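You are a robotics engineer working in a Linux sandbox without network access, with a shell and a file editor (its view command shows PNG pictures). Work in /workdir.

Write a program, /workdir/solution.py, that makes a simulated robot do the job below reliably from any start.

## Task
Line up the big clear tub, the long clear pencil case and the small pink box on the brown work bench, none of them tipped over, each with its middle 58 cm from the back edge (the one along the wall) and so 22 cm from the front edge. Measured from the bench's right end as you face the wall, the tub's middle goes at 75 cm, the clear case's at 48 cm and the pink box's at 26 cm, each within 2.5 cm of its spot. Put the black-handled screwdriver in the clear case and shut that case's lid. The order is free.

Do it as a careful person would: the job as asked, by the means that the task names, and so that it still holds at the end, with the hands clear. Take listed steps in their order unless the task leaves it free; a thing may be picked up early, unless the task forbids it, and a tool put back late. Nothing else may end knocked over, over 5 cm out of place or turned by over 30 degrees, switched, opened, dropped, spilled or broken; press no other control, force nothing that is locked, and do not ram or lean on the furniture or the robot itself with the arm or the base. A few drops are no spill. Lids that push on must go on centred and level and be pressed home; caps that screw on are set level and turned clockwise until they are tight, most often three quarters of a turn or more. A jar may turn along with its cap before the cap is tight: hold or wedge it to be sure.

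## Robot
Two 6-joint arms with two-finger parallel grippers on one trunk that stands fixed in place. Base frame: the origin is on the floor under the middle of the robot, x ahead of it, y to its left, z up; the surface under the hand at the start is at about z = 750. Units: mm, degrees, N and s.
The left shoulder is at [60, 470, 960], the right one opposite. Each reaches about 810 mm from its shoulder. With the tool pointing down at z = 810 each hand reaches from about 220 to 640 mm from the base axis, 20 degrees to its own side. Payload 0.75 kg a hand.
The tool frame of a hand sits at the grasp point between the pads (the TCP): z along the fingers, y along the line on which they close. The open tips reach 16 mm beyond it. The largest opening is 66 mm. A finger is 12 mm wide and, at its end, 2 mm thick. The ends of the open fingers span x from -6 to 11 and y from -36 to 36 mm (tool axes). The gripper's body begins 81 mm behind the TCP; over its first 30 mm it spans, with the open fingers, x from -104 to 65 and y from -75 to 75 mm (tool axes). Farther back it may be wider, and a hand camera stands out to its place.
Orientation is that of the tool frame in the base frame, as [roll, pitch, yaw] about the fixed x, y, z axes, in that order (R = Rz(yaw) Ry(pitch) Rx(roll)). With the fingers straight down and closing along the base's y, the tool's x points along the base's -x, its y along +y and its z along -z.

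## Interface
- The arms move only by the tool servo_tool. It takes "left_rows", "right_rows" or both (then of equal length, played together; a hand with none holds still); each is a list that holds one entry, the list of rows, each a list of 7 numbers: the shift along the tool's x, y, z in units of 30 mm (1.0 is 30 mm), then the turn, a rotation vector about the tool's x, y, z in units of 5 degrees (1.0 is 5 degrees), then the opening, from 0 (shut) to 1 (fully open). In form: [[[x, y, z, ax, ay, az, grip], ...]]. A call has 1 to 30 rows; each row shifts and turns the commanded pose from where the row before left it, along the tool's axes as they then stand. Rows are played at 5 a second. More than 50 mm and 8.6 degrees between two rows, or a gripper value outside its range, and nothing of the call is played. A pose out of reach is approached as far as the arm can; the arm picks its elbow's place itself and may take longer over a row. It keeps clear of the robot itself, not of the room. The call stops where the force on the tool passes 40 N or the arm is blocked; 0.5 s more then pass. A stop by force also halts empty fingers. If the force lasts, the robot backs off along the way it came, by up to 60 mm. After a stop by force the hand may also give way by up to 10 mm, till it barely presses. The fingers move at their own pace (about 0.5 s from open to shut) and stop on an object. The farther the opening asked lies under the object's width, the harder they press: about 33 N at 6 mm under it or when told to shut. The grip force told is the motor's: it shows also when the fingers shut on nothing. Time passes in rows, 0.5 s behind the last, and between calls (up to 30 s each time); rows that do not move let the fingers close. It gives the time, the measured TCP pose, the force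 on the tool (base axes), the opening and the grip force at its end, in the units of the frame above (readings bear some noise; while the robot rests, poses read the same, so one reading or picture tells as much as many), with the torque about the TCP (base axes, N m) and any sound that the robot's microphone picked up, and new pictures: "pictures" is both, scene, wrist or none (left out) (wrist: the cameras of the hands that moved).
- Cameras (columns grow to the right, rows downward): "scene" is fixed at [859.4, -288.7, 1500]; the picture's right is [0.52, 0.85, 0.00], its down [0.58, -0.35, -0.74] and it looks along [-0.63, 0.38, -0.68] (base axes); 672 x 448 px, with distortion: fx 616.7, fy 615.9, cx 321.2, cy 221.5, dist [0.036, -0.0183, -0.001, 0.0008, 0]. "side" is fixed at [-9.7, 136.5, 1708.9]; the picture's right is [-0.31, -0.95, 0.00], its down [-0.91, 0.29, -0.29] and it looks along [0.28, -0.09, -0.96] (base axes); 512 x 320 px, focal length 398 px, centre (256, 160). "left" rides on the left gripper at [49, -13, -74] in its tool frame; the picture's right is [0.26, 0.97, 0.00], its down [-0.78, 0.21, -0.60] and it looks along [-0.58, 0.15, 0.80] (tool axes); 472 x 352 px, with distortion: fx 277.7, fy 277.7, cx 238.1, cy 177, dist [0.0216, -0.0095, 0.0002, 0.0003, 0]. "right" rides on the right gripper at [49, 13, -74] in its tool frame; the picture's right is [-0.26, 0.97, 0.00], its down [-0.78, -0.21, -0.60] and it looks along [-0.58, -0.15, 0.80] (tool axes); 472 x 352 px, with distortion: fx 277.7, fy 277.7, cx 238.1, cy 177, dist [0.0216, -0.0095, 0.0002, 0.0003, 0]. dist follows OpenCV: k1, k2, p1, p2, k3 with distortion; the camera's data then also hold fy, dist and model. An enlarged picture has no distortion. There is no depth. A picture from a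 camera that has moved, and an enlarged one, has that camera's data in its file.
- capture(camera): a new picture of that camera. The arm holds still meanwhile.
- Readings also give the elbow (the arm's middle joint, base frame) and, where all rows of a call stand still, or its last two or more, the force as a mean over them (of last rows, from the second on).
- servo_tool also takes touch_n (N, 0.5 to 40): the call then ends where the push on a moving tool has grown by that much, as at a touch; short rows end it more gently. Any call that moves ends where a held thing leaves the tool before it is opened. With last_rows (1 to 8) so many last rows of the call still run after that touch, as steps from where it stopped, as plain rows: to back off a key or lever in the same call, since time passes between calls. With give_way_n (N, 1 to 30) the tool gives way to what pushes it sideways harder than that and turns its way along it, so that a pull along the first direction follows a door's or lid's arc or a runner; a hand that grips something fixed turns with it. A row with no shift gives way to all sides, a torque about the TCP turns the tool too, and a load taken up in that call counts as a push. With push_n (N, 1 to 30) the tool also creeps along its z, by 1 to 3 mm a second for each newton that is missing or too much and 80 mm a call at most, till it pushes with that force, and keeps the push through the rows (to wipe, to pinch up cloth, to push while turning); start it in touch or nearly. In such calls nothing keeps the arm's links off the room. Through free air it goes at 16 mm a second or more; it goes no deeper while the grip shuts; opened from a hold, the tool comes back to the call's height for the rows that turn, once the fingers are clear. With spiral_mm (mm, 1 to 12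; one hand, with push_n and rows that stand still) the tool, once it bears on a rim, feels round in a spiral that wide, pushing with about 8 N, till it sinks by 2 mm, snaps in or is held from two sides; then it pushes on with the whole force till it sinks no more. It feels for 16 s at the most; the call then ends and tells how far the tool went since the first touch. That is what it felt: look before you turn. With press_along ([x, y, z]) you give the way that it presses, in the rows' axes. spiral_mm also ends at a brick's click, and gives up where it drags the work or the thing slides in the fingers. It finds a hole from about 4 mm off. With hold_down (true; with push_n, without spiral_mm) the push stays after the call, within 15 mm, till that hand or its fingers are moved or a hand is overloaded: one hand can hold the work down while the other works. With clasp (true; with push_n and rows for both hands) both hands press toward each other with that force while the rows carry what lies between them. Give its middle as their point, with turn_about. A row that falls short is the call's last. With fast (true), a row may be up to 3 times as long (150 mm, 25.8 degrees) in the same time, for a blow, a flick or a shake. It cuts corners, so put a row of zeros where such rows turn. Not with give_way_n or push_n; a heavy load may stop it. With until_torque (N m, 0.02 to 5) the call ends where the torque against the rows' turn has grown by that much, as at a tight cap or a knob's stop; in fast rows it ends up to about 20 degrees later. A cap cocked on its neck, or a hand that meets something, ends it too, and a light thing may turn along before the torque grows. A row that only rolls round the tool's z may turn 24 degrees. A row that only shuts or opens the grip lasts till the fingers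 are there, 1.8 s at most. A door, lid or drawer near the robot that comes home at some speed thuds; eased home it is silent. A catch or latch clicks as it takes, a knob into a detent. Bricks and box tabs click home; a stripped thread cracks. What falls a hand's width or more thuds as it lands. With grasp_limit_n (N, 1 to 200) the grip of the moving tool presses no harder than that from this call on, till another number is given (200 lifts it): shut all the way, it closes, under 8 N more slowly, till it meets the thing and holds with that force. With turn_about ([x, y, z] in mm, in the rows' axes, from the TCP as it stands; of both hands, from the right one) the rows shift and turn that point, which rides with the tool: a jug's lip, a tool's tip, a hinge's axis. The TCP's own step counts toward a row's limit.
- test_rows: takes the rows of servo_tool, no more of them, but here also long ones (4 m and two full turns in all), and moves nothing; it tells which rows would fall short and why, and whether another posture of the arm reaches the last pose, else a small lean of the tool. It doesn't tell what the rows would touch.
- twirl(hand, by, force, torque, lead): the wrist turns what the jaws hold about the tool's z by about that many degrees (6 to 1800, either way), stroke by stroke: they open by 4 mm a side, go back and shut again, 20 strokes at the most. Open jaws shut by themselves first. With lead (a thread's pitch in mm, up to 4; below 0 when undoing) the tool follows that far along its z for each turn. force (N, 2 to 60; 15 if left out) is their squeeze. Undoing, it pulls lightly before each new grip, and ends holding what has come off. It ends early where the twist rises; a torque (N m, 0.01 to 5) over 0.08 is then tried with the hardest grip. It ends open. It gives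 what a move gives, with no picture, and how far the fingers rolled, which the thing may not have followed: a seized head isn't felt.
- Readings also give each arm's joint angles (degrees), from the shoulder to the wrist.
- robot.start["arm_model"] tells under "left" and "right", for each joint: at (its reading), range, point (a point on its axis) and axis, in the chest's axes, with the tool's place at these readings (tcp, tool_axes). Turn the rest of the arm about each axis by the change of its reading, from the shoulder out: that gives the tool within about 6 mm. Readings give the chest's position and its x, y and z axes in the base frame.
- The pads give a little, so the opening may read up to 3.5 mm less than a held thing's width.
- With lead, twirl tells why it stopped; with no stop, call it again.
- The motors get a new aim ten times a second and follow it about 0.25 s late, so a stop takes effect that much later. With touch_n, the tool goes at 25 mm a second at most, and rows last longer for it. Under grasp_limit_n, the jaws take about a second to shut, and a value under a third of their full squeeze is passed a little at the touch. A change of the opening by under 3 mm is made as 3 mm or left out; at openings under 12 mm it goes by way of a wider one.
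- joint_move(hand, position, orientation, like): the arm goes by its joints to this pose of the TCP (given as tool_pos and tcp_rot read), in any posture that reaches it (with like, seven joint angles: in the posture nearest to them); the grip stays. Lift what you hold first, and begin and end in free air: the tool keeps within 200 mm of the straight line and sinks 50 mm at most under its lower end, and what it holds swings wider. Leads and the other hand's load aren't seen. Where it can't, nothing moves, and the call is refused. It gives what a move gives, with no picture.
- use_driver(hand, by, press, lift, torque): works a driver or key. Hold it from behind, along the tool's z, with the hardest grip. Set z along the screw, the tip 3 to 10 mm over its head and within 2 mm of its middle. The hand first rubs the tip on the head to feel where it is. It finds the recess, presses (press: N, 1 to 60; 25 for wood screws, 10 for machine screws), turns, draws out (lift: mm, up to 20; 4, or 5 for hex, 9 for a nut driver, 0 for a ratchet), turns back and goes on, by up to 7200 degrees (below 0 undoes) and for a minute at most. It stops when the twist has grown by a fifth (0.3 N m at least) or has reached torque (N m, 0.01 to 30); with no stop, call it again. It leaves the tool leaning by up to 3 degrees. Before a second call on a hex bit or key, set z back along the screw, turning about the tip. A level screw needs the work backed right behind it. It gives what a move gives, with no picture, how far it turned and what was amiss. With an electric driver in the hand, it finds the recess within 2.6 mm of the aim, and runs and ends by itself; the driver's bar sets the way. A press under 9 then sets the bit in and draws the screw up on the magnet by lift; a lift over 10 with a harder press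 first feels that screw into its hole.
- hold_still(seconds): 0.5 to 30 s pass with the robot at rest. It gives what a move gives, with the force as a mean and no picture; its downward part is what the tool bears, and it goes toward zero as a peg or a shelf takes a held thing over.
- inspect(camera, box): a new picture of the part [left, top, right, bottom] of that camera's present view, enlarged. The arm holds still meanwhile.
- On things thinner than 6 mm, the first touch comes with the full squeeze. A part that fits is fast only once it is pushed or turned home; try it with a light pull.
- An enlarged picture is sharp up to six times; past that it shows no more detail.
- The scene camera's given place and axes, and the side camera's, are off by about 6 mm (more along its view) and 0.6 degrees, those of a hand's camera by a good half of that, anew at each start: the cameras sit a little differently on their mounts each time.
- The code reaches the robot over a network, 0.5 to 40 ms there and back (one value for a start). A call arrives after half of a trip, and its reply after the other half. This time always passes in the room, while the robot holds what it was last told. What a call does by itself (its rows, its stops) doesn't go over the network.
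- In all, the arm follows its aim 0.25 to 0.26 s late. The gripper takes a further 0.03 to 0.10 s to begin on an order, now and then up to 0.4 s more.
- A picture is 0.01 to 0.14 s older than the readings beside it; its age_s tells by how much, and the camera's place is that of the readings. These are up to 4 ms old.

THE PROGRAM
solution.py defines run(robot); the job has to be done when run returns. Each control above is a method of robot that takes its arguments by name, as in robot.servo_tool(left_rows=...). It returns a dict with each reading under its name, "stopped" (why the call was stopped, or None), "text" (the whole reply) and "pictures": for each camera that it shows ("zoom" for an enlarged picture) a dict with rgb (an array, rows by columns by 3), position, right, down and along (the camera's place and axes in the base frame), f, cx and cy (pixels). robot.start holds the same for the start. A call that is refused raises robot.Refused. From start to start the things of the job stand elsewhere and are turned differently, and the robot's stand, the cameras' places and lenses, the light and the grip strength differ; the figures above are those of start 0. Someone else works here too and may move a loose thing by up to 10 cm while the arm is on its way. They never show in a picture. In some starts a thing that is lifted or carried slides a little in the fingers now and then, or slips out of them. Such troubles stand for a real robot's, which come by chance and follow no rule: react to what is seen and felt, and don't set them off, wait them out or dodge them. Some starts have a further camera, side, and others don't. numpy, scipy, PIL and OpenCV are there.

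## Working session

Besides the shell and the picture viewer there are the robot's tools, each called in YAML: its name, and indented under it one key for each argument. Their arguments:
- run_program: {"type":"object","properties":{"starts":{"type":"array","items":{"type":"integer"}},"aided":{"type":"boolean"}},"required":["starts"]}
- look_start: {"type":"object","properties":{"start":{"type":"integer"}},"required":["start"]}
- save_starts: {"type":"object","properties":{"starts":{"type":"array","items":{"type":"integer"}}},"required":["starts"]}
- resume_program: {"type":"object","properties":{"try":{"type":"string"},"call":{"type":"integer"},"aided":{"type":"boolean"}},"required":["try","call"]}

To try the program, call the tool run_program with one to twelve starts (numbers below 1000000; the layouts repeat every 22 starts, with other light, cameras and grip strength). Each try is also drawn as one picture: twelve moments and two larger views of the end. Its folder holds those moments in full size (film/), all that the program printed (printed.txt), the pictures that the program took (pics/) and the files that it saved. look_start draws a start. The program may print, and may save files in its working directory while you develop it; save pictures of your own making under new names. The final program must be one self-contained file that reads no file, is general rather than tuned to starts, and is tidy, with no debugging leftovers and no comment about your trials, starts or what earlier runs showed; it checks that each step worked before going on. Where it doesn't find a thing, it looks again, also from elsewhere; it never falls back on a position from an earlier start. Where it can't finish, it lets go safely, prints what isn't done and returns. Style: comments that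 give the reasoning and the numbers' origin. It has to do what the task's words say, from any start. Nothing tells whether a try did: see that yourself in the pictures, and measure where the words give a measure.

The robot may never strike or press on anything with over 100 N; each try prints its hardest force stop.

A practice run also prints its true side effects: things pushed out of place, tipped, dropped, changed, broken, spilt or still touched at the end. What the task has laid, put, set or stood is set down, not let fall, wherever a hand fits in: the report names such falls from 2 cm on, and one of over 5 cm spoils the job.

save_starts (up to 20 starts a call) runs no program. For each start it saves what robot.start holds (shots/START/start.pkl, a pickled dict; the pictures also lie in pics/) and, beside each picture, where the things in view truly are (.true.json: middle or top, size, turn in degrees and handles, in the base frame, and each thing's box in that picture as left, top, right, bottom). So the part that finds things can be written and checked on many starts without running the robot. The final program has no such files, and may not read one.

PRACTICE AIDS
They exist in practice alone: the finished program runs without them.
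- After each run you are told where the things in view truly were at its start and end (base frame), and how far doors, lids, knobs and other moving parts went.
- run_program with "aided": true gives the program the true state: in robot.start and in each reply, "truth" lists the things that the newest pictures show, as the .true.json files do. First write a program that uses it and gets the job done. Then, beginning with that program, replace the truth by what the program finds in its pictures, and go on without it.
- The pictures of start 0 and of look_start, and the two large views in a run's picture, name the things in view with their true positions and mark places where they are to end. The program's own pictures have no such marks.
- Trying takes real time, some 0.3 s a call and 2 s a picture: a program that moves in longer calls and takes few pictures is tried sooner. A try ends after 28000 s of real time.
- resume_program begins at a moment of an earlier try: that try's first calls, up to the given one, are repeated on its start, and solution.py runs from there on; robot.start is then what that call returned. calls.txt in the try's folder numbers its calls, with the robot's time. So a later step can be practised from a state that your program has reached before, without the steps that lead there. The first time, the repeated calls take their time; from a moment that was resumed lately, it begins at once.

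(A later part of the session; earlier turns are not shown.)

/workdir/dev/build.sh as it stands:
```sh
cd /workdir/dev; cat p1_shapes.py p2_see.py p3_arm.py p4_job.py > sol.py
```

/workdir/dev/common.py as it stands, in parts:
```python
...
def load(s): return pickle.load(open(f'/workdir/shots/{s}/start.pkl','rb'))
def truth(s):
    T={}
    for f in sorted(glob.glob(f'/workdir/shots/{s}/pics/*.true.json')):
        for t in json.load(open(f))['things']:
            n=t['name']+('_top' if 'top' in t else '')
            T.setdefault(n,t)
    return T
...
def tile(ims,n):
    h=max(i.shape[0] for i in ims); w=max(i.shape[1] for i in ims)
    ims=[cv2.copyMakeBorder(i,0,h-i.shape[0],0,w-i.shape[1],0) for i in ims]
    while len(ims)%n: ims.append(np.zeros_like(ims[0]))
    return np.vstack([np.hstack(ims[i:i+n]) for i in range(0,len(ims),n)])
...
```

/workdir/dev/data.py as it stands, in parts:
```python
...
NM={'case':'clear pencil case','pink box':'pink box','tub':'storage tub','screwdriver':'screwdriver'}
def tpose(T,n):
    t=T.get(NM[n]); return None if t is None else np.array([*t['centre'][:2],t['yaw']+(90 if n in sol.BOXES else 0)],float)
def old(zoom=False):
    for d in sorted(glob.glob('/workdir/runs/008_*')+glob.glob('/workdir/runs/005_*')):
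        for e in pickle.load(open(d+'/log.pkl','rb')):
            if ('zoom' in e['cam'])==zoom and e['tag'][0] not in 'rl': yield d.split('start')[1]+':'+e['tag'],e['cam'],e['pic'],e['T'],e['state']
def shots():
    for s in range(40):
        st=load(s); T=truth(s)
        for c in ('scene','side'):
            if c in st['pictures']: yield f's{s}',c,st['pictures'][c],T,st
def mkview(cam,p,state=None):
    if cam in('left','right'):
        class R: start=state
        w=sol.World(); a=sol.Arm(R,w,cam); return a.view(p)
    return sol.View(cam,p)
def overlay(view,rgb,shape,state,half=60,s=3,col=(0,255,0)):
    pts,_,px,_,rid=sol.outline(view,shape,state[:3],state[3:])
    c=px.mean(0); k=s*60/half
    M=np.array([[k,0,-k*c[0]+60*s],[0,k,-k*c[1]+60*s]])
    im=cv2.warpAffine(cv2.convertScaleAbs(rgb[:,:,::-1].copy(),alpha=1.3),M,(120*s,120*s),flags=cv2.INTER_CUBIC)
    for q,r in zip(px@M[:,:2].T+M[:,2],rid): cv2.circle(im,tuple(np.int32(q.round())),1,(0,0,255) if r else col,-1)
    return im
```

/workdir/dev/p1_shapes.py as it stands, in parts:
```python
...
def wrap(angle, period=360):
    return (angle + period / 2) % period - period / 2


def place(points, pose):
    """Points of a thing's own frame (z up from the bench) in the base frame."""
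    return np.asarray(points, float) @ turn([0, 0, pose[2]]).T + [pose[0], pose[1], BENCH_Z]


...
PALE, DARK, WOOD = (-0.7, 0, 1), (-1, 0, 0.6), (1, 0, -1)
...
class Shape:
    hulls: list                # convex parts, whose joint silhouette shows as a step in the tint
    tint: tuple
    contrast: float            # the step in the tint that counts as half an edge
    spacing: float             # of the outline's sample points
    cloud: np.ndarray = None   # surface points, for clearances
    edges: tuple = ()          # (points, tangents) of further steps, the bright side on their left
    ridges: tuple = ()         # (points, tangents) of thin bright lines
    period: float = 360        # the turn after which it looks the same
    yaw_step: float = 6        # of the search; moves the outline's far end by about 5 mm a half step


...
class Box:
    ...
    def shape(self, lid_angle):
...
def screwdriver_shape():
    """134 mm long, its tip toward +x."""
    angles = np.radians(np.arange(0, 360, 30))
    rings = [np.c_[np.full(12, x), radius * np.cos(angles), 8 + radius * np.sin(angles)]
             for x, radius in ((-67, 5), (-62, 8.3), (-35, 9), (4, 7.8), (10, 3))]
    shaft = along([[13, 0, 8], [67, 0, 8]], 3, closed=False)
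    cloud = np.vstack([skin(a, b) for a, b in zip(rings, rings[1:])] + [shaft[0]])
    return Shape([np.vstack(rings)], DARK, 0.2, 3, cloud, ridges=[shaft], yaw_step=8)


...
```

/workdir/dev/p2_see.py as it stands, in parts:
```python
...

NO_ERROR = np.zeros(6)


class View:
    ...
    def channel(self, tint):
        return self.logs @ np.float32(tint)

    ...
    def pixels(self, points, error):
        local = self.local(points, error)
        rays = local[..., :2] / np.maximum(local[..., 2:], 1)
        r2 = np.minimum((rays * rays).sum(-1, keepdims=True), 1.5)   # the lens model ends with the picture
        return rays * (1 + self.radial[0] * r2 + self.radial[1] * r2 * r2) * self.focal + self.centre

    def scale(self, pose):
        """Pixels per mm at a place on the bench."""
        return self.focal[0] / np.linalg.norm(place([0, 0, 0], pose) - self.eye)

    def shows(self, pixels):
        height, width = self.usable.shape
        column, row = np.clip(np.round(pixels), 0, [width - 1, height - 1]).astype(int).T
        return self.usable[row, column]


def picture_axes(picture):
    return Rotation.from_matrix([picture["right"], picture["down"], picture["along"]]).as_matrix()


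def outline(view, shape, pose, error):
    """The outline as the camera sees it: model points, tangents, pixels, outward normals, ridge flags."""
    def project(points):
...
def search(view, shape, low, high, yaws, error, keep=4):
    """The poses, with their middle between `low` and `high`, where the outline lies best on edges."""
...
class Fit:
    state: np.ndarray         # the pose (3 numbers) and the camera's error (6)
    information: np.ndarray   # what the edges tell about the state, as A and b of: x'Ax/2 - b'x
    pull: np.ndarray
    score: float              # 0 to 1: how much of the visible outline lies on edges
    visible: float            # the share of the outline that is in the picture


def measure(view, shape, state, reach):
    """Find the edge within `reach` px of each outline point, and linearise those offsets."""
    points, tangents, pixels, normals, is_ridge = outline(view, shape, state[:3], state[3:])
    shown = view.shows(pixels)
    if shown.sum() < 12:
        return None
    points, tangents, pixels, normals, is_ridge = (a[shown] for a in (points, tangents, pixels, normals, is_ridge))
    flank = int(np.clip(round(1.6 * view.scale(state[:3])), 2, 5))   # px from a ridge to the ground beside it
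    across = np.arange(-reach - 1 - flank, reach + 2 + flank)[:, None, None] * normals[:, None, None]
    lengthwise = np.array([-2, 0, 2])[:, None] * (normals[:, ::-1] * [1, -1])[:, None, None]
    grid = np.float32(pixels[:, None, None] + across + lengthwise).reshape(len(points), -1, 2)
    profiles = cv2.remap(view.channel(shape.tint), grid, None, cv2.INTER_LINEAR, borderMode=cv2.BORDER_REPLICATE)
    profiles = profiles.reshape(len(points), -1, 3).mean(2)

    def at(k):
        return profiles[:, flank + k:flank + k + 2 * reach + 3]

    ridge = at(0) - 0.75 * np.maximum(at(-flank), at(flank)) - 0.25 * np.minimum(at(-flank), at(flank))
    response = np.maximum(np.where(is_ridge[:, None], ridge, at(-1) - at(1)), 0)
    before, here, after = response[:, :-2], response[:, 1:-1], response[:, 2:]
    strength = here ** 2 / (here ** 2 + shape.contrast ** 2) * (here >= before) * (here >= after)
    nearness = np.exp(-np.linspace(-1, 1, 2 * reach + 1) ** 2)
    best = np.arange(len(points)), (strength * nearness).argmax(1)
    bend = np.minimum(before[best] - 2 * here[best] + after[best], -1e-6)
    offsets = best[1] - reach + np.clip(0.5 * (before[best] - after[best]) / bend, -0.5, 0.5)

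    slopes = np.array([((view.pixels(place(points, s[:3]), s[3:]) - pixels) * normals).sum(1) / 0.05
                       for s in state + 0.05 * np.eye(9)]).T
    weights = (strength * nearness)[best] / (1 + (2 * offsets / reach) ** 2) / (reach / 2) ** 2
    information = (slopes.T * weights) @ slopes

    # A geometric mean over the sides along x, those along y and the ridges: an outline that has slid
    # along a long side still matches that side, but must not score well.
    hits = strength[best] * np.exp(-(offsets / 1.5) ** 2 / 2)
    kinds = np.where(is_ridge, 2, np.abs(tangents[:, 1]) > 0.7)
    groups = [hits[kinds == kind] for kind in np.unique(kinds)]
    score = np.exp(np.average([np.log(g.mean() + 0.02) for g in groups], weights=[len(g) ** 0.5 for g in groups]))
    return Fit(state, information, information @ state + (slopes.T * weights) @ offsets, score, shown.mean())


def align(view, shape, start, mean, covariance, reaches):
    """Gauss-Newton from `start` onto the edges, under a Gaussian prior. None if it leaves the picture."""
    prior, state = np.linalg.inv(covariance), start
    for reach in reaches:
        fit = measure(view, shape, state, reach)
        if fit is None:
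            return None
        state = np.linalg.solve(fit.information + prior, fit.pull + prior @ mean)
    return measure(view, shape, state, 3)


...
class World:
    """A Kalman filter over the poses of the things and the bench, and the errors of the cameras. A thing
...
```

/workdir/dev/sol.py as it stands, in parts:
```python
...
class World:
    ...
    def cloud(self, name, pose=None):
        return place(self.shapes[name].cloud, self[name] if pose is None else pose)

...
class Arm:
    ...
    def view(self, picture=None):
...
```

View /tmp/a.png

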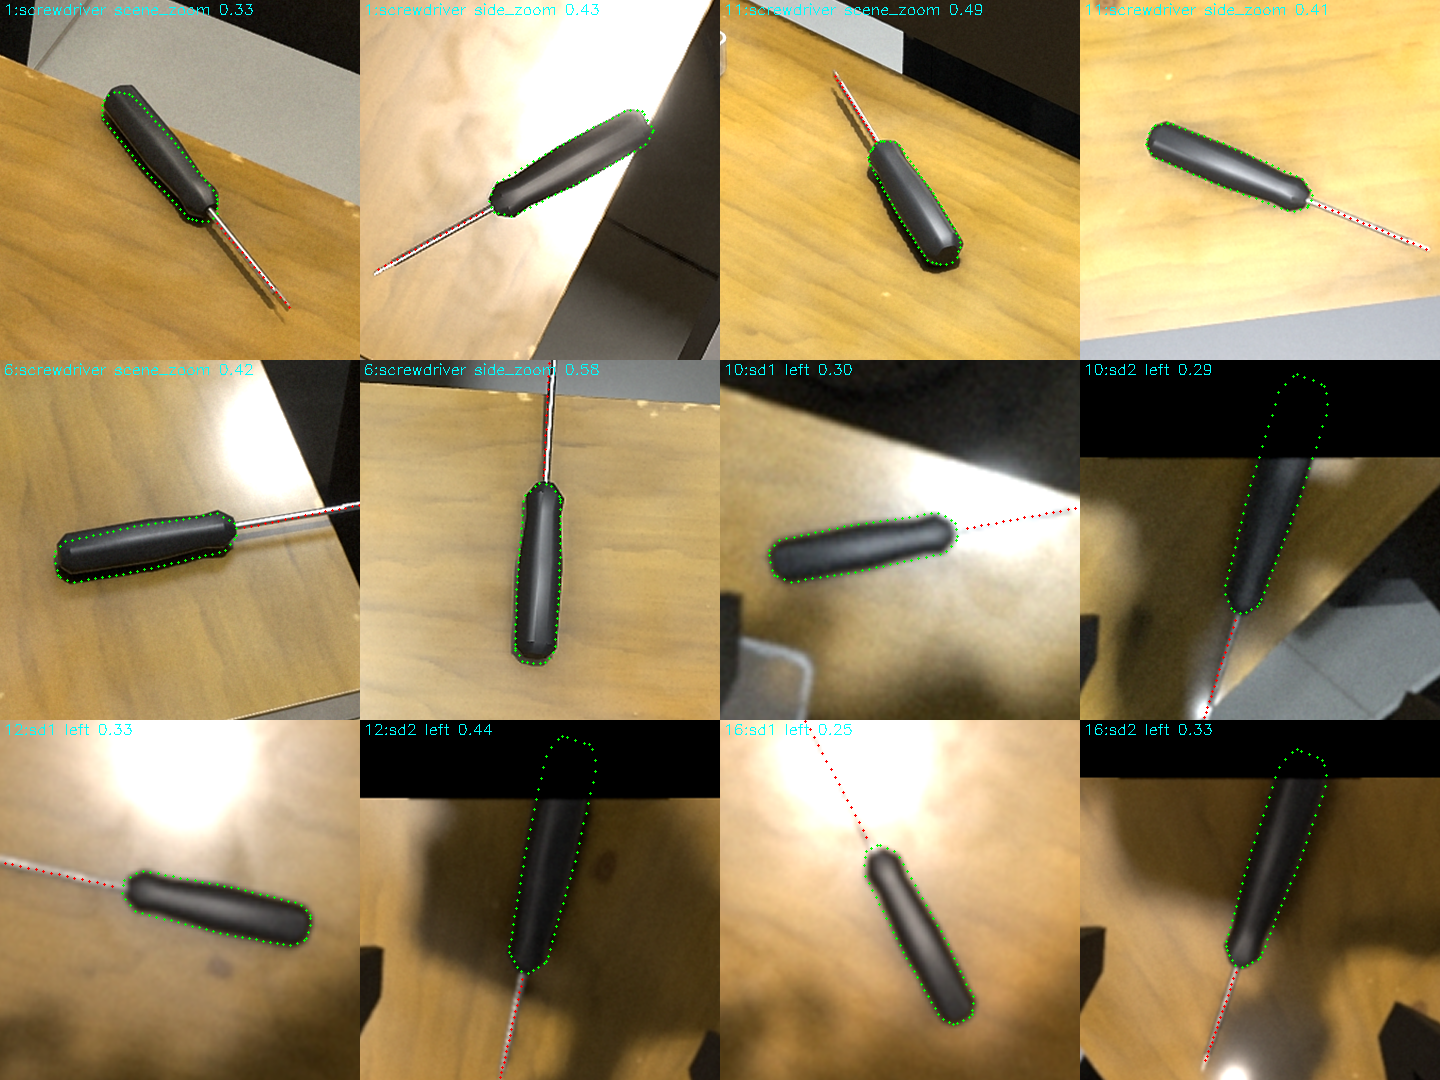

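```bash
cd /workdir && python - <<'E'
import re
p='dev/p1_shapes.py'; s=open(p).read()
s=s.replace('''    ridges: tuple = ()         # (points, tangents) of thin bright lines
''','''    ridges: tuple = ()         # (points, tangents) of thin pale lines
    core: np.ndarray = None    # points that must look black
''')
s=s.replace('''    return Shape([np.vstack(rings)], DARK, 0.2, 3, cloud, ridges=[shaft], yaw_step=8)''','''    core = np.array(list(product(range(-60, 1, 6), (-3, 0, 3), [8])))
    return Shape([np.vstack(rings)], DARK, 0.13, 3, cloud, ridges=[shaft], core=core, yaw_step=8)''')
s=s.replace('''for x, radius in ((-67, 5), (-62, 8.3), (-35, 9), (4, 7.8), (10, 3))]''','''for x, radius in ((-67.5, 6), (-63, 8.5), (-38, 9), (4, 7.6), (10, 3.5))]''')
open(p,'w').write(s)
p='dev/p2_see.py'; s=open(p).read()
s=s.replace('''    profiles = cv2.remap(view.channel(shape.tint), grid, None, cv2.INTER_LINEAR, borderMode=cv2.BORDER_REPLICATE)
    profiles = profiles.reshape(len(points), -1, 3).mean(2)
''','''    colours = cv2.remap(view.logs, grid, None, cv2.INTER_LINEAR, borderMode=cv2.BORDER_REPLICATE)
    colours = colours.reshape(len(points), -1, 3, 3).mean(2)
    profiles = np.where(is_ridge[:, None], colours @ PALE, colours @ shape.tint)
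    contrast = np.where(is_ridge, RIDGE_CONTRAST, shape.contrast)[:, None]
''')
s=s.replace('''strength = here ** 2 / (here ** 2 + shape.contrast ** 2) * (here >= before)''','''strength = here ** 2 / (here ** 2 + contrast ** 2) * (here >= before)''')
s=s.replace('''    hits = strength[best] * np.exp(-(offsets / 1.5) ** 2 / 2)
''','''    hits = strength[best] * np.exp(-(offsets / max(1.5, 1.2 * view.scale(state[:3]))) ** 2 / 2)
''')
s=s.replace('''    return Fit(state, information,''','''    if shape.core is not None:
        score *= view.blackness(view.pixels(place(shape.core, state[:3]), state[3:]))
    return Fit(state, information,''')
s=s.replace('''NO_ERROR = np.zeros(6)
''','''NO_ERROR = np.zeros(6)
RIDGE_CONTRAST = 0.07
''')
s=s.replace('''        return self.usable[row, column]

''','''        return self.usable[row, column]

    def blackness(self, pixels):
        """The share of the shown pixels that are dark and without colour."""
        column, row = np.round(pixels[self.shows(pixels)]).astype(int).T
        logs = self.logs[row, column]
        return np.mean((np.ptp(logs, axis=1) < 0.4) & (logs.mean(1) < np.log(130))) if len(logs) else 0

''')
open(p,'w').write(s)
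E
sh dev/build.sh; cat > dev/bench.py <<'E'
from data import *
from scipy.linalg import block_diag
from multiprocessing import Pool
import sys
cv2.setNumThreads(1)
names=sys.argv[1].split(',')
def job(x):
    id,cam,p,T,st=x; out=[]
    v=mkview(cam,p,st); w=sol.World(); wrist=cam in('left','right')
    err=sol.HAND_ERROR if wrist else sol.FIXED_ERROR
    cov=block_diag(np.diag([15.**2,15**2,10**2]),np.diag(err**2))
    for n in names:
        pose=tpose(T,n); sh=w.shapes[n]
        if pose is None: continue
        R=[]
        for c in sol.search(v,sh,*sol.WORK_AREA,np.arange(0,sh.period,sh.yaw_step),np.zeros(6))+sol.search(v,sh,pose[:2]-40,pose[:2]+40,pose[2]+np.array([-8,0,8]),np.zeros(6),1):
            s0=np.r_[c,np.zeros(6)]
            f=sol.align(v,sh,s0,s0,cov,np.geomspace(np.clip(8*v.scale(c),4,14),3,8).round().astype(int))
            if f and f.visible>.2:
                d=f.state[:3]-pose; good=np.hypot(*d[:2])<(45 if wrist else 32) and abs(sol.wrap(d[2],sh.period))<12
                R.append((good,f.score,f.visible,f.state))
        vis=v.shows(sol.outline(v,sh,pose,np.zeros(6))[2]).mean()
        g=max([r for r in R if r[0]],key=lambda r:r[1],default=(0,0,0,None)); b=max([r for r in R if not r[0]],key=lambda r:r[1],default=(0,0,0,None))
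        out.append(dict(id=id,cam=cam,name=n,vis=vis,good=g[1],gv=g[2],gs=g[3],bad=b[1],bv=b[2],bs=b[3],pose=pose))
    return out
if __name__=='__main__':
    D=list(old())+(list(shots())[:40] if len(sys.argv)<3 else [])
    with Pool(2) as P: R=sum(P.map(job,D,4),[])
    pickle.dump(R,open('/tmp/bench.pkl','wb'))
    for n in names:
        for kind in (('scene',),('side',),('left','right')):
            r=[x for x in R if x['name']==n and x['cam'] in kind]
            g=np.array([x['good'] for x in r if x['vis']>.5]); b=np.array([x['bad'] for x in r])
            print(n,kind,len(g),'good pct',np.percentile(g,[0,5,10,25,50,75]).round(2),'bad',np.percentile(b,[50,75,90,95,100]).round(2))
        print(' low:',[(x['id'],x['cam'],round(x['good'],2),round(x['vis'],1)) for x in R if x['name']==n and x['vis']>.5 and x['good']<.45])
        print(' bad:',[(x['id'],x['cam'],round(x['bad'],2),round(x['bv'],1),round(x['good'],2),(x['bs'][:3]-x['pose']).astype(int).tolist()) for x in R if x['name']==n and x['bad']>.45])
E
cd dev; time OMP_NUM_THREADS=1 OPENBLAS_NUM_THREADS=1 python bench.py screwdriver | sed 's/np.float64//g'; python - <<'E'
from data import *
import collections
print(collections.Counter(n for s in range(22) for n in truth(s)))
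E
```

```text
screwdriver ('scene',) 36 good pct [0.64 0.68 0.7  0.75 0.78 0.83] bad [0.35 0.58 0.67 0.68 0.69]
screwdriver ('side',) 36 good pct [0.21 0.31 0.53 0.61 0.71 0.78] bad [0.44 0.51 0.58 0.6  0.73]
screwdriver ('left', 'right') 31 good pct [0.26 0.31 0.37 0.68 0.76 0.85] bad [0.29 0.42 0.7  0.79 0.92]
 low: [('10:sd1', 'left', (0.37), (1.0)), ('16:sd1', 'left', (0.26), (1.0)), ('20:park', 'side', (0.27), (1.0)), ('20:sd1', 'left', (0.31), (1.0)), ('32:sd1', 'left', (0.3), (1.0)), ('4:park', 'side', (0.21), (1.0)), ('s9', 'side', (0.32), (1.0))]
 bad: [('11:park', 'scene', (0.69), (1.0), (0.78), [-66, 16, 207]), ('6:park', 'side', (0.5), (1.0), (0.84), [-120, -805, -98]), ('10:park', 'scene', (0.51), (1.0), (0.75), [21, -56, 181]), ('10:bench2', 'right', (0.79), (0.4), 0, [223, -669, 16]), ('10:pink1', 'right', (0.52), (1.0), 0, [517, -403, 116]), ('10:pink2', 'right', (0.51), (0.7), 0, [508, -403, 113]), ('12:sd1', 'left', (0.49), (0.4), (0.75), [70, -171, 194]), ('12:case1', 'left', (0.74), (0.6), (0.85), [-12, 64, 180]), ('12:sd2', 'left', (0.62), (0.6), (0.81), [-5, 59, 179]), ('16:park', 'side', (0.52), (1.0), (0.51), [-163, 275, 410]), ('16:sd2', 'left', (0.59), (0.6), (0.81), [41, 41, 175]), ('17:park', 'scene', (0.61), (1.0), (0.83), [-170, -214, -30]), ('17:sd2', 'left', (0.53), (0.4), (0.74), [-156, -93, 148]), ('2:bench1', 'right', (0.79), (0.4), 0, [224, -304, 168]), ('2:bench2', 'right', (0.64), (0.4), 0, [241, -758, 427]), ('2:pink1', 'right', (0.54), (0.7), 0, [274, -683, 333]), ('2:pink2', 'right', (0.52), (0.6), 0, [460, -306, 161]), ('2:case1', 'left', (0.54), (0.7), (0.9), [60, 12, 173]), ('20:park', 'scene', (0.56), (1.0), (0.64), [-86, -260, 113]), ('20:park', 'side', (0.47), (1.0), (0.27), [480, -328, 57]), ('20:sd2', 'left', (0.72), (0.7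), (0.86), [-89, -128, 110]), ('3:park', 'scene', (0.6), (1.0), (0.83), [-65, -68, 356]), ('3:bench2', 'right', (0.8), (0.3), 0, [299, -361, 269]), ('3:pink1', 'right', (0.46), (0.4), 0, [525, -430, 440]), ('3:pink2', 'right', (0.7), (0.6), 0, [268, -559, 272]), ('32:sd1', 'left', (0.51), (0.8), (0.3), [35, -61, 179]), ('32:sd2', 'left', (0.49), (0.6), (0.75), [31, 107, -14]), ('39:park', 'side', (0.53), (1.0), (0.86), [393, -311, 102]), ('39:pink2', 'right', (0.52), (0.5), 0, [405, -424, -95]), ('39:sd2', 'left', (0.86), (0.5), (0.78), [-166, -131, 152]), ('4:case1', 'left', (0.81), (0.6), (0.91), [52, -40, 177]), ('4:sd2', 'left', (0.92), (0.5), (0.68), [-142, -157, 116]), ('7:bench1', 'right', (0.83), (0.3), 0, [80, -402, 6]), ('7:pink1', 'right', (0.76), (0.3), 0, [94, -511, 5]), ('7:tub2', 'left', (0.63), (0.3), 0, [467, 35, 198]), ('7:sd2', 'left', (0.72), (0.6), (0.85), [-18, -57, 178]), ('9:park', 'scene', (0.67), (1.0), (0.87), [-148, -274, 303]), ('9:bench1', 'right', (0.48), (0.7), 0, [314, -767, 37]), ('9:case1', 'left', (0.75), (0.7), (0.84), [-42, 41, 181]), ('9:sd2', 'left', (0.67), (0.7), (0.71), [-46, 35, 181]), ('s0', 'scene', (0.66), (1.0), (0.78), [-86, -235, 286]), ('s0', 'side', (0.48), (1.0), (0.78), [149, 351, 331]), ('s2', 'scene', (0.45), (1.0), (0.85), [68, 41, 180]), ('s3', 'scene', (0.56), (1.0), (0.82), [-63, -64, 357]), ('s6', 'side', (0.51), (1.0), (0.7), [-120, -803, -98]), ('s7', 'side', (0.46), (1.0), (0.55), [-67, -202, 204]), ('s8', 'side', (0.58), (1.0), (0.72), [-4, 212, 190]), ('s9', 'scene', (0.69), (1.0), (0.84), [-149, -279, 304]), ('s9', 'side', (0.6), (1.0), (0.32), [-71, 65, 341]), ('s10', 'scene', (0.51), (1.0), (0.79), [24, -59, 181]), ('s10', 'side', (0.62), (0.7), (0.83), [320, -459, 164]), ('s11', 'scene', (0.64), (1.0),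 (0.8), [-68, 15, 208]), ('s11', 'side', (0.51), (1.0), (0.65), [191, 171, 253]), ('s13', 'side', (0.59), (1.0), (0.74), [440, -312, 291]), ('s15', 'scene', (0.61), (1.0), (0.71), [-84, -319, 310]), ('s15', 'side', (0.55), (1.0), (0.73), [3, 133, 269]), ('s17', 'scene', (0.57), (1.0), (0.83), [-170, -332, 159]), ('s18', 'scene', (0.67), (1.0), (0.8), [-105, -119, 395]), ('s18', 'side', (0.51), (1.0), (0.64), [-65, -87, 433]), ('s19', 'side', (0.73), (1.0), (0.74), [-2, -49, 176])]
Counter({'clear pencil case': 22, 'work bench_top': 22, 'screwdriver': 22, 'clear pencil case_top': 22, 'clear pencil case lid': 22, 'storage tub': 22, 'pink box': 22, 'pink box lid': 22, 'plush flower': 21, 'artificial plant': 21, 'striped plush pig': 19, 'drive stick': 16, 'remote control': 8, 'radio car': 8, 'front wheels': 5, 'rear wheels': 5, 'plush puppy': 1})
real	3m9.540s
user	6m7.954s
sys	0m1.974s
```

```bash
cd /workdir/dev && cat > show.py <<'E'
from data import *
R=pickle.load(open('/tmp/bench.pkl','rb')); D={(x[0],x[1]):x for x in list(old())+list(shots())}
n=sys.argv[1]; lo,hi=float(sys.argv[2]),float(sys.argv[3]); sh=sol.World().shapes[n]; ims=[]
H={'screwdriver':90,'case':130,'tub':170,'pink box':100}[n]
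L=[(x,'gs',x['good']) for x in R if x['name']==n and x['vis']>.5 and x['good']<lo and x['gs'] is not None]+sorted([(x,'bs',x['bad']) for x in R if x['name']==n and x['bad']>hi],key=lambda a:-a[2])
for x,k,sc in L[:30]:
    id,cam,p,T,st=D[x['id'],x['cam']]; v=mkview(cam,p,st)
    im=overlay(v,p['rgb'],sh,x[k],half=H*v.scale(x[k]),s=2,col=(0,255,0) if k=='gs' else (255,0,255))
    cv2.putText(im,f'{id} {cam} {sc:.2f}',(3,14),0,.45,(255,255,0),1); ims.append(im)
cv2.imwrite('/tmp/a.png',tile(ims,6))
E
python show.py screwdriver .45 .6
```

```text
(no output)
```

View /tmp/a.png

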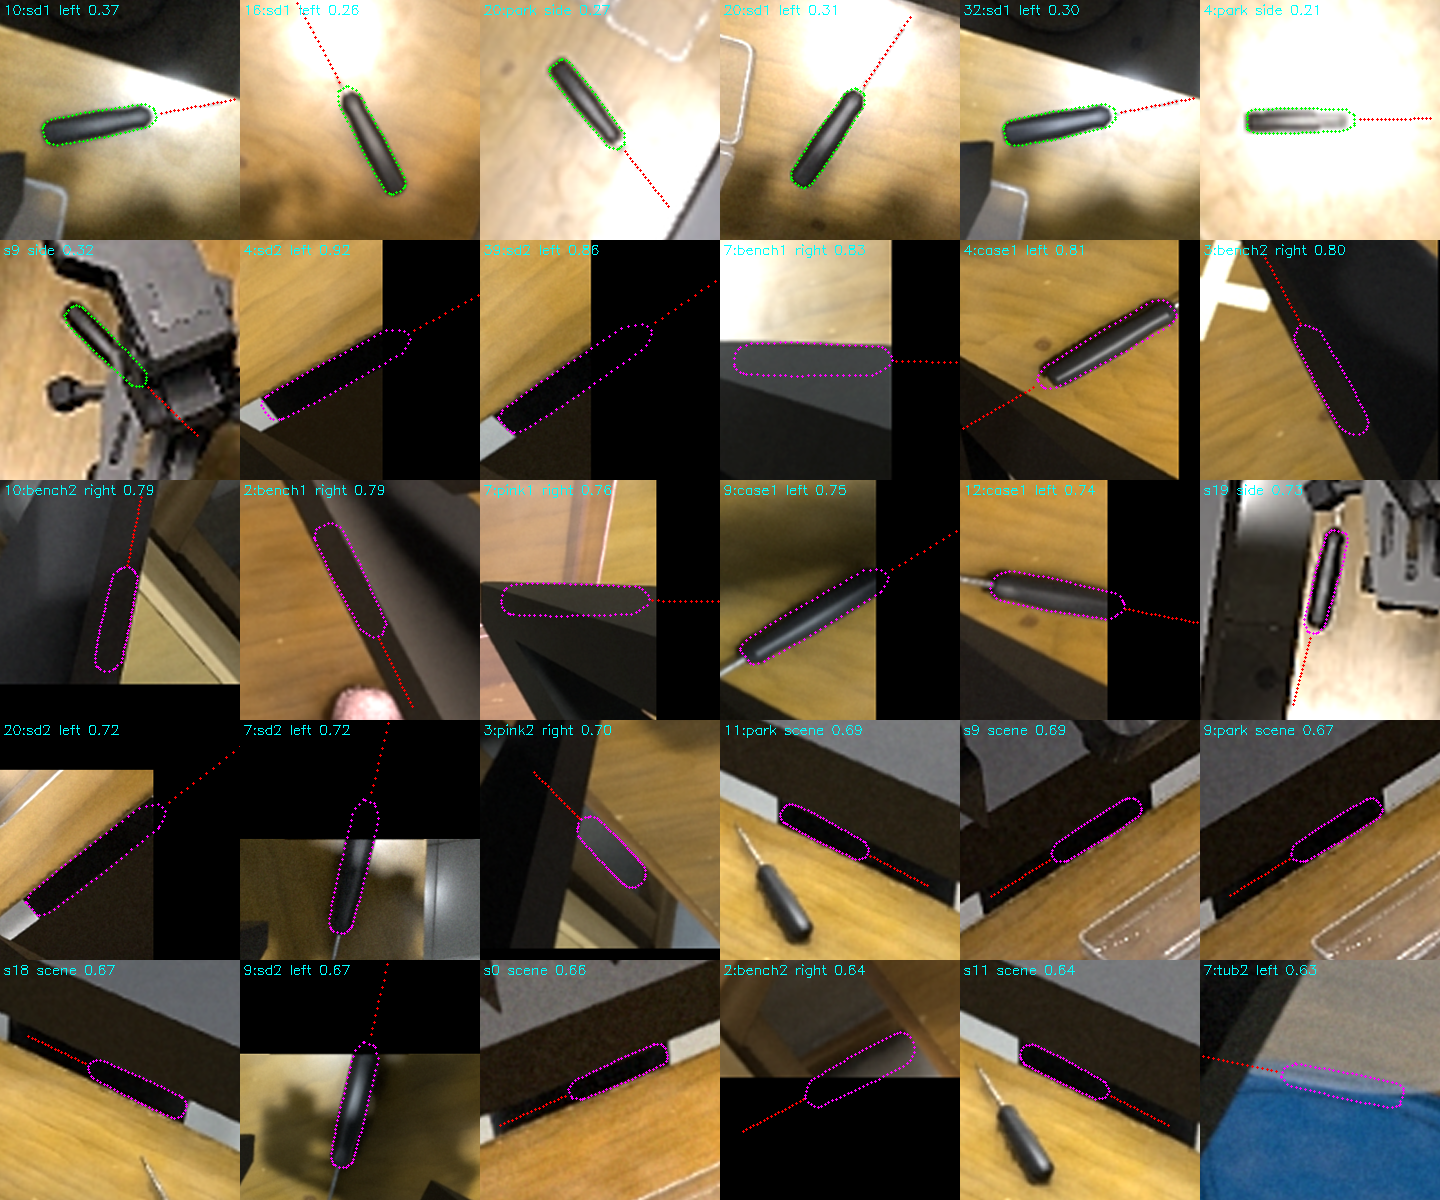

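```bash
cd /workdir/dev && cat > cand.py <<'E'
from data import *
from scipy.linalg import block_diag
from multiprocessing import Pool
cv2.setNumThreads(1)
def job(x):
    id,cam,p,T,st=x; out=[]
    v=mkview(cam,p,st); w=sol.World(); wrist=cam in('left','right')
    err=sol.HAND_ERROR if wrist else sol.FIXED_ERROR
    cov=block_diag(np.diag([15.**2,15**2,10**2]),np.diag(err**2))
    b=T['work bench_top']['top']
    for n in w.shapes:
        pose=tpose(T,n); sh=w.shapes[n]
        if pose is None: continue
        R=[]
        if wrist:
            C=sol.search(v,sh,pose[:2]-130,pose[:2]+130,pose[2]+(np.arange(-48,49,sh.yaw_step) if n!='screwdriver' else np.arange(0,360,8)),np.zeros(6),5)
        else: C=sol.search(v,sh,*sol.WORK_AREA,np.arange(0,sh.period,sh.yaw_step),np.zeros(6),5)
        for c in C+sol.search(v,sh,pose[:2]-40,pose[:2]+40,pose[2]+np.array([-8,0,8]),np.zeros(6),1):
            s0=np.r_[c,np.zeros(6)]
            f=sol.align(v,sh,s0,s0,cov,np.geomspace(np.clip(8*v.scale(c),4,14),3,8).round().astype(int))
            if f and f.visible>.2:
                d=f.state[:3]-pose; good=np.hypot(*d[:2])<(45 if wrist else 32) and abs(sol.wrap(d[2],sh.period))<12
                R.append((good,f.state))
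        vis=v.shows(sol.outline(v,sh,pose,np.zeros(6))[2]).mean()
        out.append(dict(id=id,cam=cam,name=n,vis=vis,R=R,pose=pose,corner=(b[0]-400,b[1]-660)))
    return out
if __name__=='__main__':
    D=list(old())+list(shots())[:30]
    with Pool(2) as P: R=sum(P.map(job,D,4),[])
    pickle.dump(R,open('/workdir/dev/cand.pkl','wb'))
E
time OMP_NUM_THREADS=1 OPENBLAS_NUM_THREADS=1 python cand.py; python - <<'E'
from data import *
for s in range(22):
    T=truth(s); b=T['work bench_top']['top']; c=np.array([b[0]-400,b[1]-660,0])
    print(s,c[:2].astype(int).tolist(),*[(tpose(T,n)-c).astype(int).tolist() for n in NM])
E
```

```text
0 [180, -500] [152, 513, 0] [119, 183, 0] [326, 794, -96] [80, 672, -14]
1 [230, -500] [129, 399, 0] [138, 221, 0] [384, 767, 96] [40, 785, 56]
2 [180, -550] [102, 523, 0] [95, 278, 0] [336, 781, -6] [93, 674, -154]
3 [180, -500] [127, 547, 0] [109, 242, 0] [330, 791, 4] [59, 571, -91]
4 [180, -550] [118, 434, 0] [107, 148, 0] [355, 758, -178] [122, 737, 151]
5 [180, -550] [128, 564, 0] [159, 263, 0] [340, 760, -90] [143, 757, -118]
6 [230, -550] [100, 421, 0] [114, 141, 0] [340, 760, -90] [53, 794, 177]
7 [230, -450] [98, 431, 0] [105, 137, 0] [327, 790, -1] [62, 735, 68]
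8 [280, -500] [139, 470, 0] [130, 251, 0] [359, 798, -6] [48, 668, -30]
9 [180, -550] [106, 495, 0] [97, 159, 0] [355, 800, 84] [130, 733, -35]
10 [230, -450] [123, 443, 0] [124, 282, 0] [340, 760, -90] [30, 576, 115]
11 [180, -550] [81, 420, 0] [67, 258, 0] [325, 866, 90] [63, 620, -120]
12 [230, -500] [102, 393, 0] [126, 179, 0] [336, 826, 174] [140, 656, -88]
13 [180, -500] [69, 403, 0] [97, 128, 0] [323, 759, 176] [117, 680, -68]
14 [230, -500] [90, 376, 0] [114, 171, 0] [350, 774, -84] [141, 713, -34]
15 [180, -500] [117, 436, 0] [102, 158, 0] [352, 760, 2] [75, 714, -38]
16 [230, -500] [133, 527, 0] [100, 247, 0] [352, 800, 94] [101, 757, -133]
17 [180, -500] [127, 446, 0] [111, 220, 0] [359, 820, 2] [164, 686, 116]
18 [180, -550] [141, 422, 0] [119, 147, 0] [350, 779, -88] [95, 761, -127]
19 [230, -550] [102, 501, 0] [113, 304, 0] [337, 815, 2] [17, 733, 87]
20 [180, -550] [84, 529, 0] [84, 262, 0] [330, 800, 87] [72, 694, 159]
21 [230, -550] [95, 436, 0] [100, 179, 0] [340, 760, -90] [100, 760, 4]
real	6m59.241s
user	13m32.777s
sys	0m2.772s
```

```bash
cd /workdir && python - <<'E'
p='dev/p2_see.py'; s=open(p).read()
a=s.index('    # A geometric mean over the sides'); b=s.index('def align(')
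s=s[:a]+'''    hits, kinds = np.zeros(len(shown)), all_kinds
    hits[shown] = strength[best] * np.exp(-(offsets / max(1.5, 1.2 * view.scale(state[:3]))) ** 2 / 2)
    shown[shown] = colours[..., 2].min(1) < GLARE

    def rating(doubt):
        """A geometric mean over the four sides and the ridges: an outline that has slid along a long side
        still matches that side, but must not rate well. A hidden point counts as `doubt` of a point that
        is neither hit nor missed."""
        counts = np.bincount(kinds, np.where(shown, 1, doubt), 5) + 1e-6
        means = np.bincount(kinds, np.where(shown, hits, doubt * 0.4), 5) / counts
        return blackness * np.exp(np.average(np.log(means + 0.04), weights=counts ** 0.5))

    blackness = 1 if shape.core is None else view.blackness(view.pixels(place(shape.core, state[:3]), state[3:]))
    return Fit(state, information, information @ state + (slopes.T * weights) @ offsets, rating(0.05), rating(0.7))


'''+s[b:]
s=s.replace('''    points, tangents, pixels, normals, is_ridge = (a[shown] for a in (points, tangents, pixels, normals, is_ridge))
''','''    all_kinds = np.where(is_ridge, 4, np.round(np.arctan2(tangents[:, 1], tangents[:, 0]) * 2 / np.pi) % 4).astype(int)
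    points, pixels, normals, is_ridge = (a[shown] for a in (points, pixels, normals, is_ridge))
''')
s=s.replace('''RIDGE_CONTRAST = 0.07
''','''RIDGE_CONTRAST = 0.07
GLARE = np.log(190)   # in the blue channel; under a lamp's reflection nothing can be told apart
''')
s=s.replace('''    visible: float            # the share of the outline that is in the picture
''','''    evidence: float           # the same for the whole outline, with hidden parts left in doubt
''')
open(p,'w').write(s)
E
sh dev/build.sh; cat > dev/score.py <<'E'
from data import *
from multiprocessing import Pool
cv2.setNumThreads(1)
C=pickle.load(open('/workdir/dev/cand.pkl','rb')); D={(x[0],x[1]):x for x in list(old())+list(shots())}
names=sys.argv[1].split(','); W=sol.World()
def job(x):
    id,cam,p,T,st=D[x['id'],x['cam']]; v=mkview(cam,p,st); R=[]
    for good,s in x['R']:
        f=sol.measure(v,W.shapes[x['name']],s,3)
        if f is None or (not good and s[0]-x['corner'][0]<8): continue
        R.append((good,f.evidence,f.score,s))
    g=max([r for r in R if r[0]],key=lambda r:r[1],default=(0,0,0,None)); b=max([r for r in R if not r[0]],key=lambda r:r[1],default=(0,0,0,None))
    return dict(x,good=g[1],gv=g[2],gs=g[3],bad=b[1],bv=b[2],bs=b[3])
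if __name__=='__main__':
    with Pool(2) as P: R=P.map(job,[x for x in C if x['name'] in names],8)
    pickle.dump(R,open('/tmp/bench.pkl','wb'))
    for n in names:
        for kind in (('scene',),('side',),('left','right')):
            r=[x for x in R if x['name']==n and x['cam'] in kind]
            g=np.array([x['good'] for x in r if x['vis']>.5]); b=np.array([x['bad'] for x in r]); gv=[x['gv'] for x in r if x['vis']>.25]
            print(n,kind[0],len(g),'ev',np.percentile(g,[0,5,10,25,50]).round(2),'score',np.percentile(gv,[0,5,10,25,50]).round(2),'bad',np.percentile(b,[50,75,90,95,100]).round(2))
        print(' beaten:',[(x['id'],x['cam'],round(x['bad'],2),round(x['good'],2),round(x['vis'],1),(x['bs'][:3]-x['pose']).astype(int).tolist()) for x in R if x['name']==n and x['bad']>max(.45,x['good'])])
E
cd dev; time OMP_NUM_THREADS=1 OPENBLAS_NUM_THREADS=1 python score.py "screwdriver,case,pink box,tub" | sed 's/np.float64//g'
```

```text
screwdriver scene 31 ev [0.65 0.68 0.71 0.76 0.82] score [0.65 0.68 0.71 0.76 0.82] bad [0.42 0.48 0.57 0.59 0.68]
screwdriver side 31 ev [0.26 0.44 0.57 0.62 0.72] score [0.27 0.44 0.57 0.62 0.72] bad [0.47 0.55 0.6  0.63 0.67]
screwdriver left 31 ev [0.49 0.52 0.58 0.66 0.71] score [0.   0.34 0.5  0.65 0.75] bad [0.   0.37 0.55 0.58 0.67]
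 beaten: [('s9', 'side', (0.64), (0.38), (1.0), [15, -6, 254])]
case scene 31 ev [0.41 0.73 0.75 0.82 0.86] score [0.41 0.73 0.75 0.82 0.86] bad [0.43 0.55 0.59 0.62 0.64]
case side 31 ev [0.42 0.42 0.44 0.51 0.79] score [0.39 0.41 0.42 0.51 0.79] bad [0.47 0.52 0.56 0.56 0.64]
case left 17 ev [0.54 0.54 0.55 0.57 0.61] score [0.38 0.46 0.56 0.61 0.67] bad [0.29 0.38 0.45 0.48 0.53]
 beaten: [('10:bench2', 'right', (0.5), 0, (0.2), [55, -101, -1]), ('10:pink1', 'right', (0.53), 0, (0.1), [-16, -116, 0]), ('10:pink2', 'right', (0.48), 0, (0.1), [-7, -117, 0]), ('16:park', 'side', (0.48), (0.47), (1.0), [280, -561, 270]), ('17:bench1', 'right', (0.46), 0, (0.2), [2, -86, 0]), ('2:bench1', 'right', (0.45), 0, (0.2), [7, -82, 1]), ('32:bench2', 'right', (0.49), 0, (0.2), [58, -100, -1]), ('32:pink1', 'right', (0.46), 0, (0.1), [-3, -118, 0]), ('32:pink2', 'right', (0.48), 0, (0.1), [-6, -119, 0])]
pink box scene 31 ev [0.   0.   0.   0.66 0.77] score [0.   0.   0.   0.66 0.77] bad [0.55 0.57 0.67 0.76 0.79]
pink box side 31 ev [0.34 0.45 0.53 0.64 0.79] score [0.34 0.45 0.53 0.64 0.79] bad [0.54 0.56 0.59 0.62 0.66]
pink box left 49 ev [0.49 0.5  0.52 0.55 0.58] score [0.   0.48 0.5  0.55 0.6 ] bad [0.   0.41 0.46 0.48 0.55]
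 beaten: [('11:park', 'scene', (0.56), 0, (1.0), [0, 181, 0]), ('6:park', 'side', (0.56), (0.56), (1.0), [-29, 229, 1]), ('10:sd1', 'left', (0.55), 0, (0.0), [5, 101, -1]), ('16:sd2', 'left', (0.46), 0, (0.0), [9, 157, -2]), ('17:bench1', 'right', (0.5), (0.49), (0.8), [22, 156, 0]), ('2:sd1', 'left', (0.46), 0, (0.0), [47, 187, -5]), ('32:park', 'scene', (0.51), (0.41), (1.0), [14, 114, 90]), ('32:sd1', 'left', (0.46), 0, (0.0), [109, 137, -13]), ('32:case1', 'left', (0.47), 0, (0.1), [69, 86, 0]), ('4:park', 'scene', (0.79), 0, (1.0), [-10, 34, -1]), ('s2', 'side', (0.54), (0.49), (1.0), [281, -310, 90]), ('s4', 'scene', (0.78), 0, (1.0), [-10, 33, -1]), ('s6', 'side', (0.54), (0.34), (1.0), [-29, 229, 1]), ('s11', 'scene', (0.57), 0, (1.0), [0, 180, 0])]
tub scene 31 ev [0.52 0.7  0.73 0.78 0.8 ] score [0.51 0.77 0.78 0.8  0.82] bad [0.43 0.47 0.48 0.48 0.52]
tub side 31 ev [0.45 0.62 0.67 0.82 0.88] score [0.45 0.66 0.74 0.83 0.88] bad [0.48 0.49 0.57 0.59 0.61]
tub left 20 ev [0.56 0.58 0.68 0.71 0.74] score [0.51 0.65 0.7  0.76 0.84] bad [0.   0.39 0.46 0.5  0.55]
 beaten: [('4:case1', 'left', (0.46), 0, (0.2), [-15, -19, -23]), ('9:sd2', 'left', (0.55), 0, (0.2), [12, -11, -15]), ('s0', 'side', (0.48), (0.45), (1.0), [-218, -896, 128])]
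real	0m5.208s
user	0m8.971s
sys	0m0.496s
```

```bash
cd /workdir/dev && cat > show.py <<'E'
from data import *
R=pickle.load(open('/tmp/bench.pkl','rb')); D={(x[0],x[1]):x for x in list(old())+list(shots())}
ims=[]
for n in sys.argv[1].split(','):
  lo,hi=float(sys.argv[2]),float(sys.argv[3]); sh=sol.World().shapes[n]
  H={'screwdriver':90,'case':130,'tub':170,'pink box':110}[n]
  L=sorted([(x,'gs',x['good']) for x in R if x['name']==n and x['vis']>.5 and x['good']<lo],key=lambda a:a[2])[:int(sys.argv[4])]+sorted([(x,'bs',x['bad']) for x in R if x['name']==n and x['bad']>hi],key=lambda a:-a[2])[:int(sys.argv[5])]
  for x,k,sc in L:
    id,cam,p,T,st=D[x['id'],x['cam']]; v=mkview(cam,p,st); s=x[k] if x[k] is not None else np.r_[x['pose'],np.zeros(6)]
    im=overlay(v,p['rgb'],sh,s,half=H*v.scale(s),s=2,col=(0,255,0) if k=='gs' else (255,0,255))
    cv2.putText(im,f'{id} {cam} {sc:.2f}',(3,14),0,.45,(255,255,0),1); ims.append(im)
cv2.imwrite('/tmp/a.png',tile(ims,6))
E
python show.py "case,pink box" .55 .58 8 4
```

```text
(no output)
```

View /tmp/a.png

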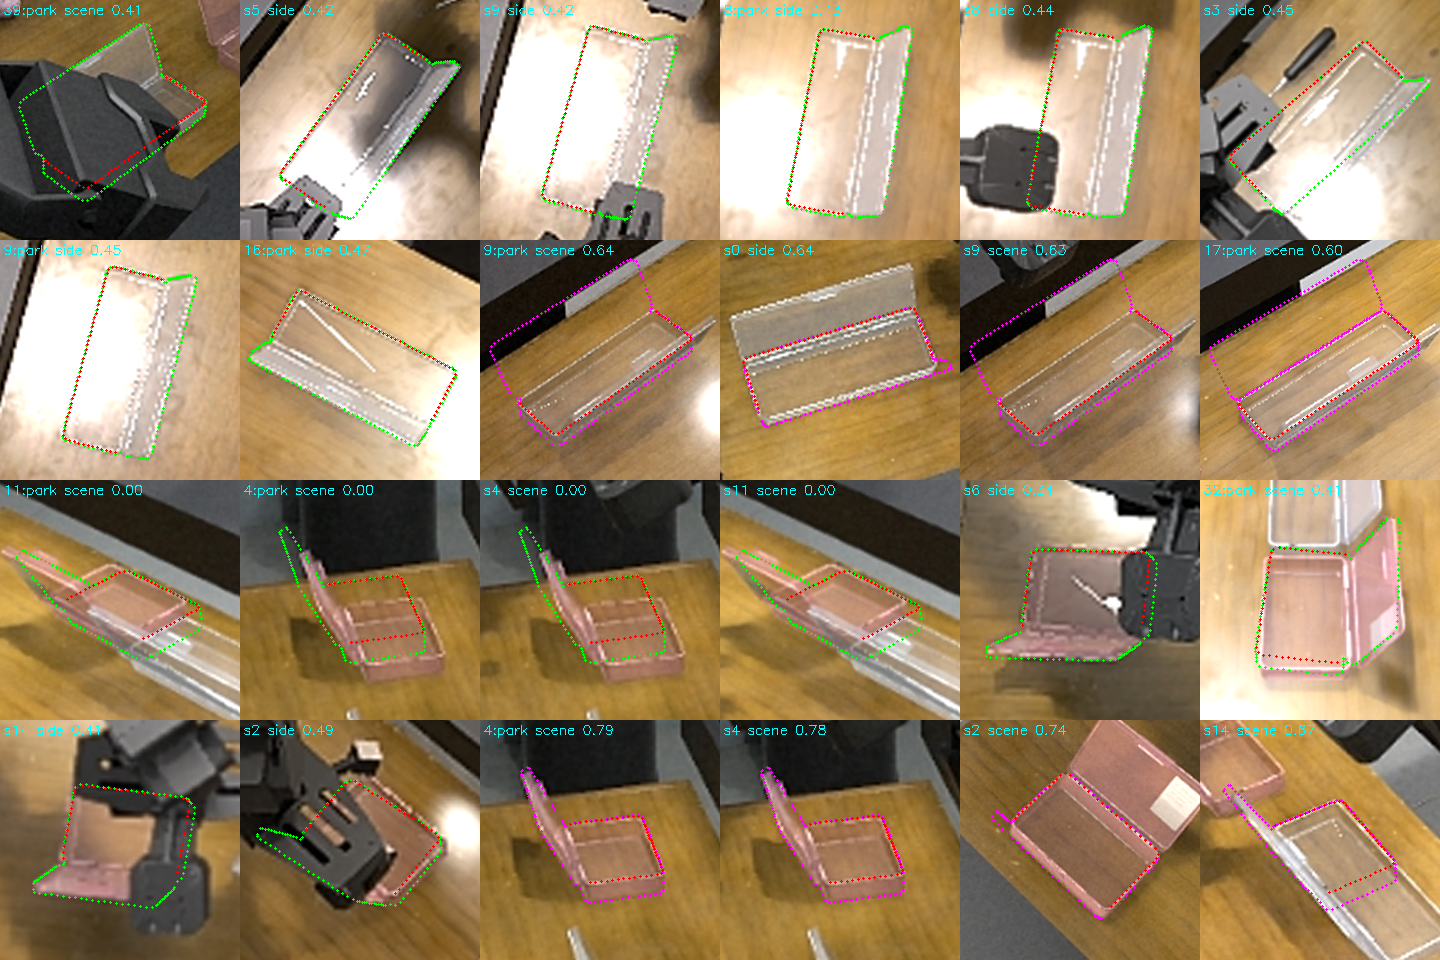

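```bash
cd /workdir/dev && cat > col.py <<'E'
from data import *
R=pickle.load(open('/tmp/bench.pkl','rb')); D={(x[0],x[1]):x for x in list(old())+list(shots())}
W=sol.World(); out={}
for x in R:
    if x['name'] in sol.BOXES and x['gs'] is not None and x['good']>.5:
        id,cam,p,T,st=D[x['id'],x['cam']]; v=mkview(cam,p,st); s=x['gs']
        px=v.pixels(sol.place(W.shapes[x['name']].cloud[::5],s[:3]),s[3:]); px=px[v.shows(px)].round().astype(int)
        L=v.logs[px[:,1],px[:,0]]
        out.setdefault((x['name'],cam if cam in('scene','side') else 'w'),[]).append([np.median(L@t) for t in ([.5,-1,.5],[.35,-1,.65],[.25,-1,.75])])
for k,a in sorted(out.items()): print(k,len(a),*[np.percentile(np.array(a)[:,i],[0,5,50,95,100]).round(2) for i in range(3)])
ims=[]
for n in ('pink box','case'):
  L=[x for x in R if x['name']==n and x['cam'] in('left','right') and x['vis']>.5 and x['gs'] is not None]
  for x in L[::len(L)//3][:3]:
    id,cam,p,T,st=D[x['id'],x['cam']]; v=mkview(cam,p,st); s=x['gs']
    im=overlay(v,p['rgb'],W.shapes[n],s,half=(85 if n!='case' else 115)*v.scale(s),s=4)
    cv2.putText(im,f'{id} {cam} {x["gv"]:.2f}',(3,14),0,.45,(255,255,0),1); ims.append(im)
cv2.imwrite('/tmp/a.png',tile(ims,3))
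E
python col.py
```

```text
('case', 'scene') 30 [-0.03 -0.02 -0.01  0.    0.01] [-0.08 -0.06 -0.03 -0.01 -0.  ] [-0.11 -0.09 -0.05 -0.01 -0.01]
('case', 'side') 23 [-0.03 -0.02 -0.    0.02  0.02] [-0.06 -0.05 -0.02  0.    0.01] [-0.08 -0.07 -0.04 -0.01 -0.  ]
('case', 'w') 37 [-0.02 -0.02 -0.    0.01  0.02] [-0.06 -0.05 -0.02  0.    0.01] [-0.1  -0.07 -0.03 -0.01  0.01]
('pink box', 'scene') 26 [0.03 0.04 0.07 0.1  0.11] [-0.04 -0.03  0.01  0.05  0.06] [-0.1  -0.09 -0.03  0.02  0.03]
('pink box', 'side') 28 [0.05 0.05 0.08 0.1  0.1 ] [-0.    0.01  0.03  0.05  0.05] [-0.04 -0.03 -0.    0.02  0.03]
('pink box', 'w') 46 [0.03 0.03 0.07 0.1  0.1 ] [-0.02 -0.01  0.02  0.05  0.07] [-0.06 -0.05 -0.01  0.02  0.04]
```

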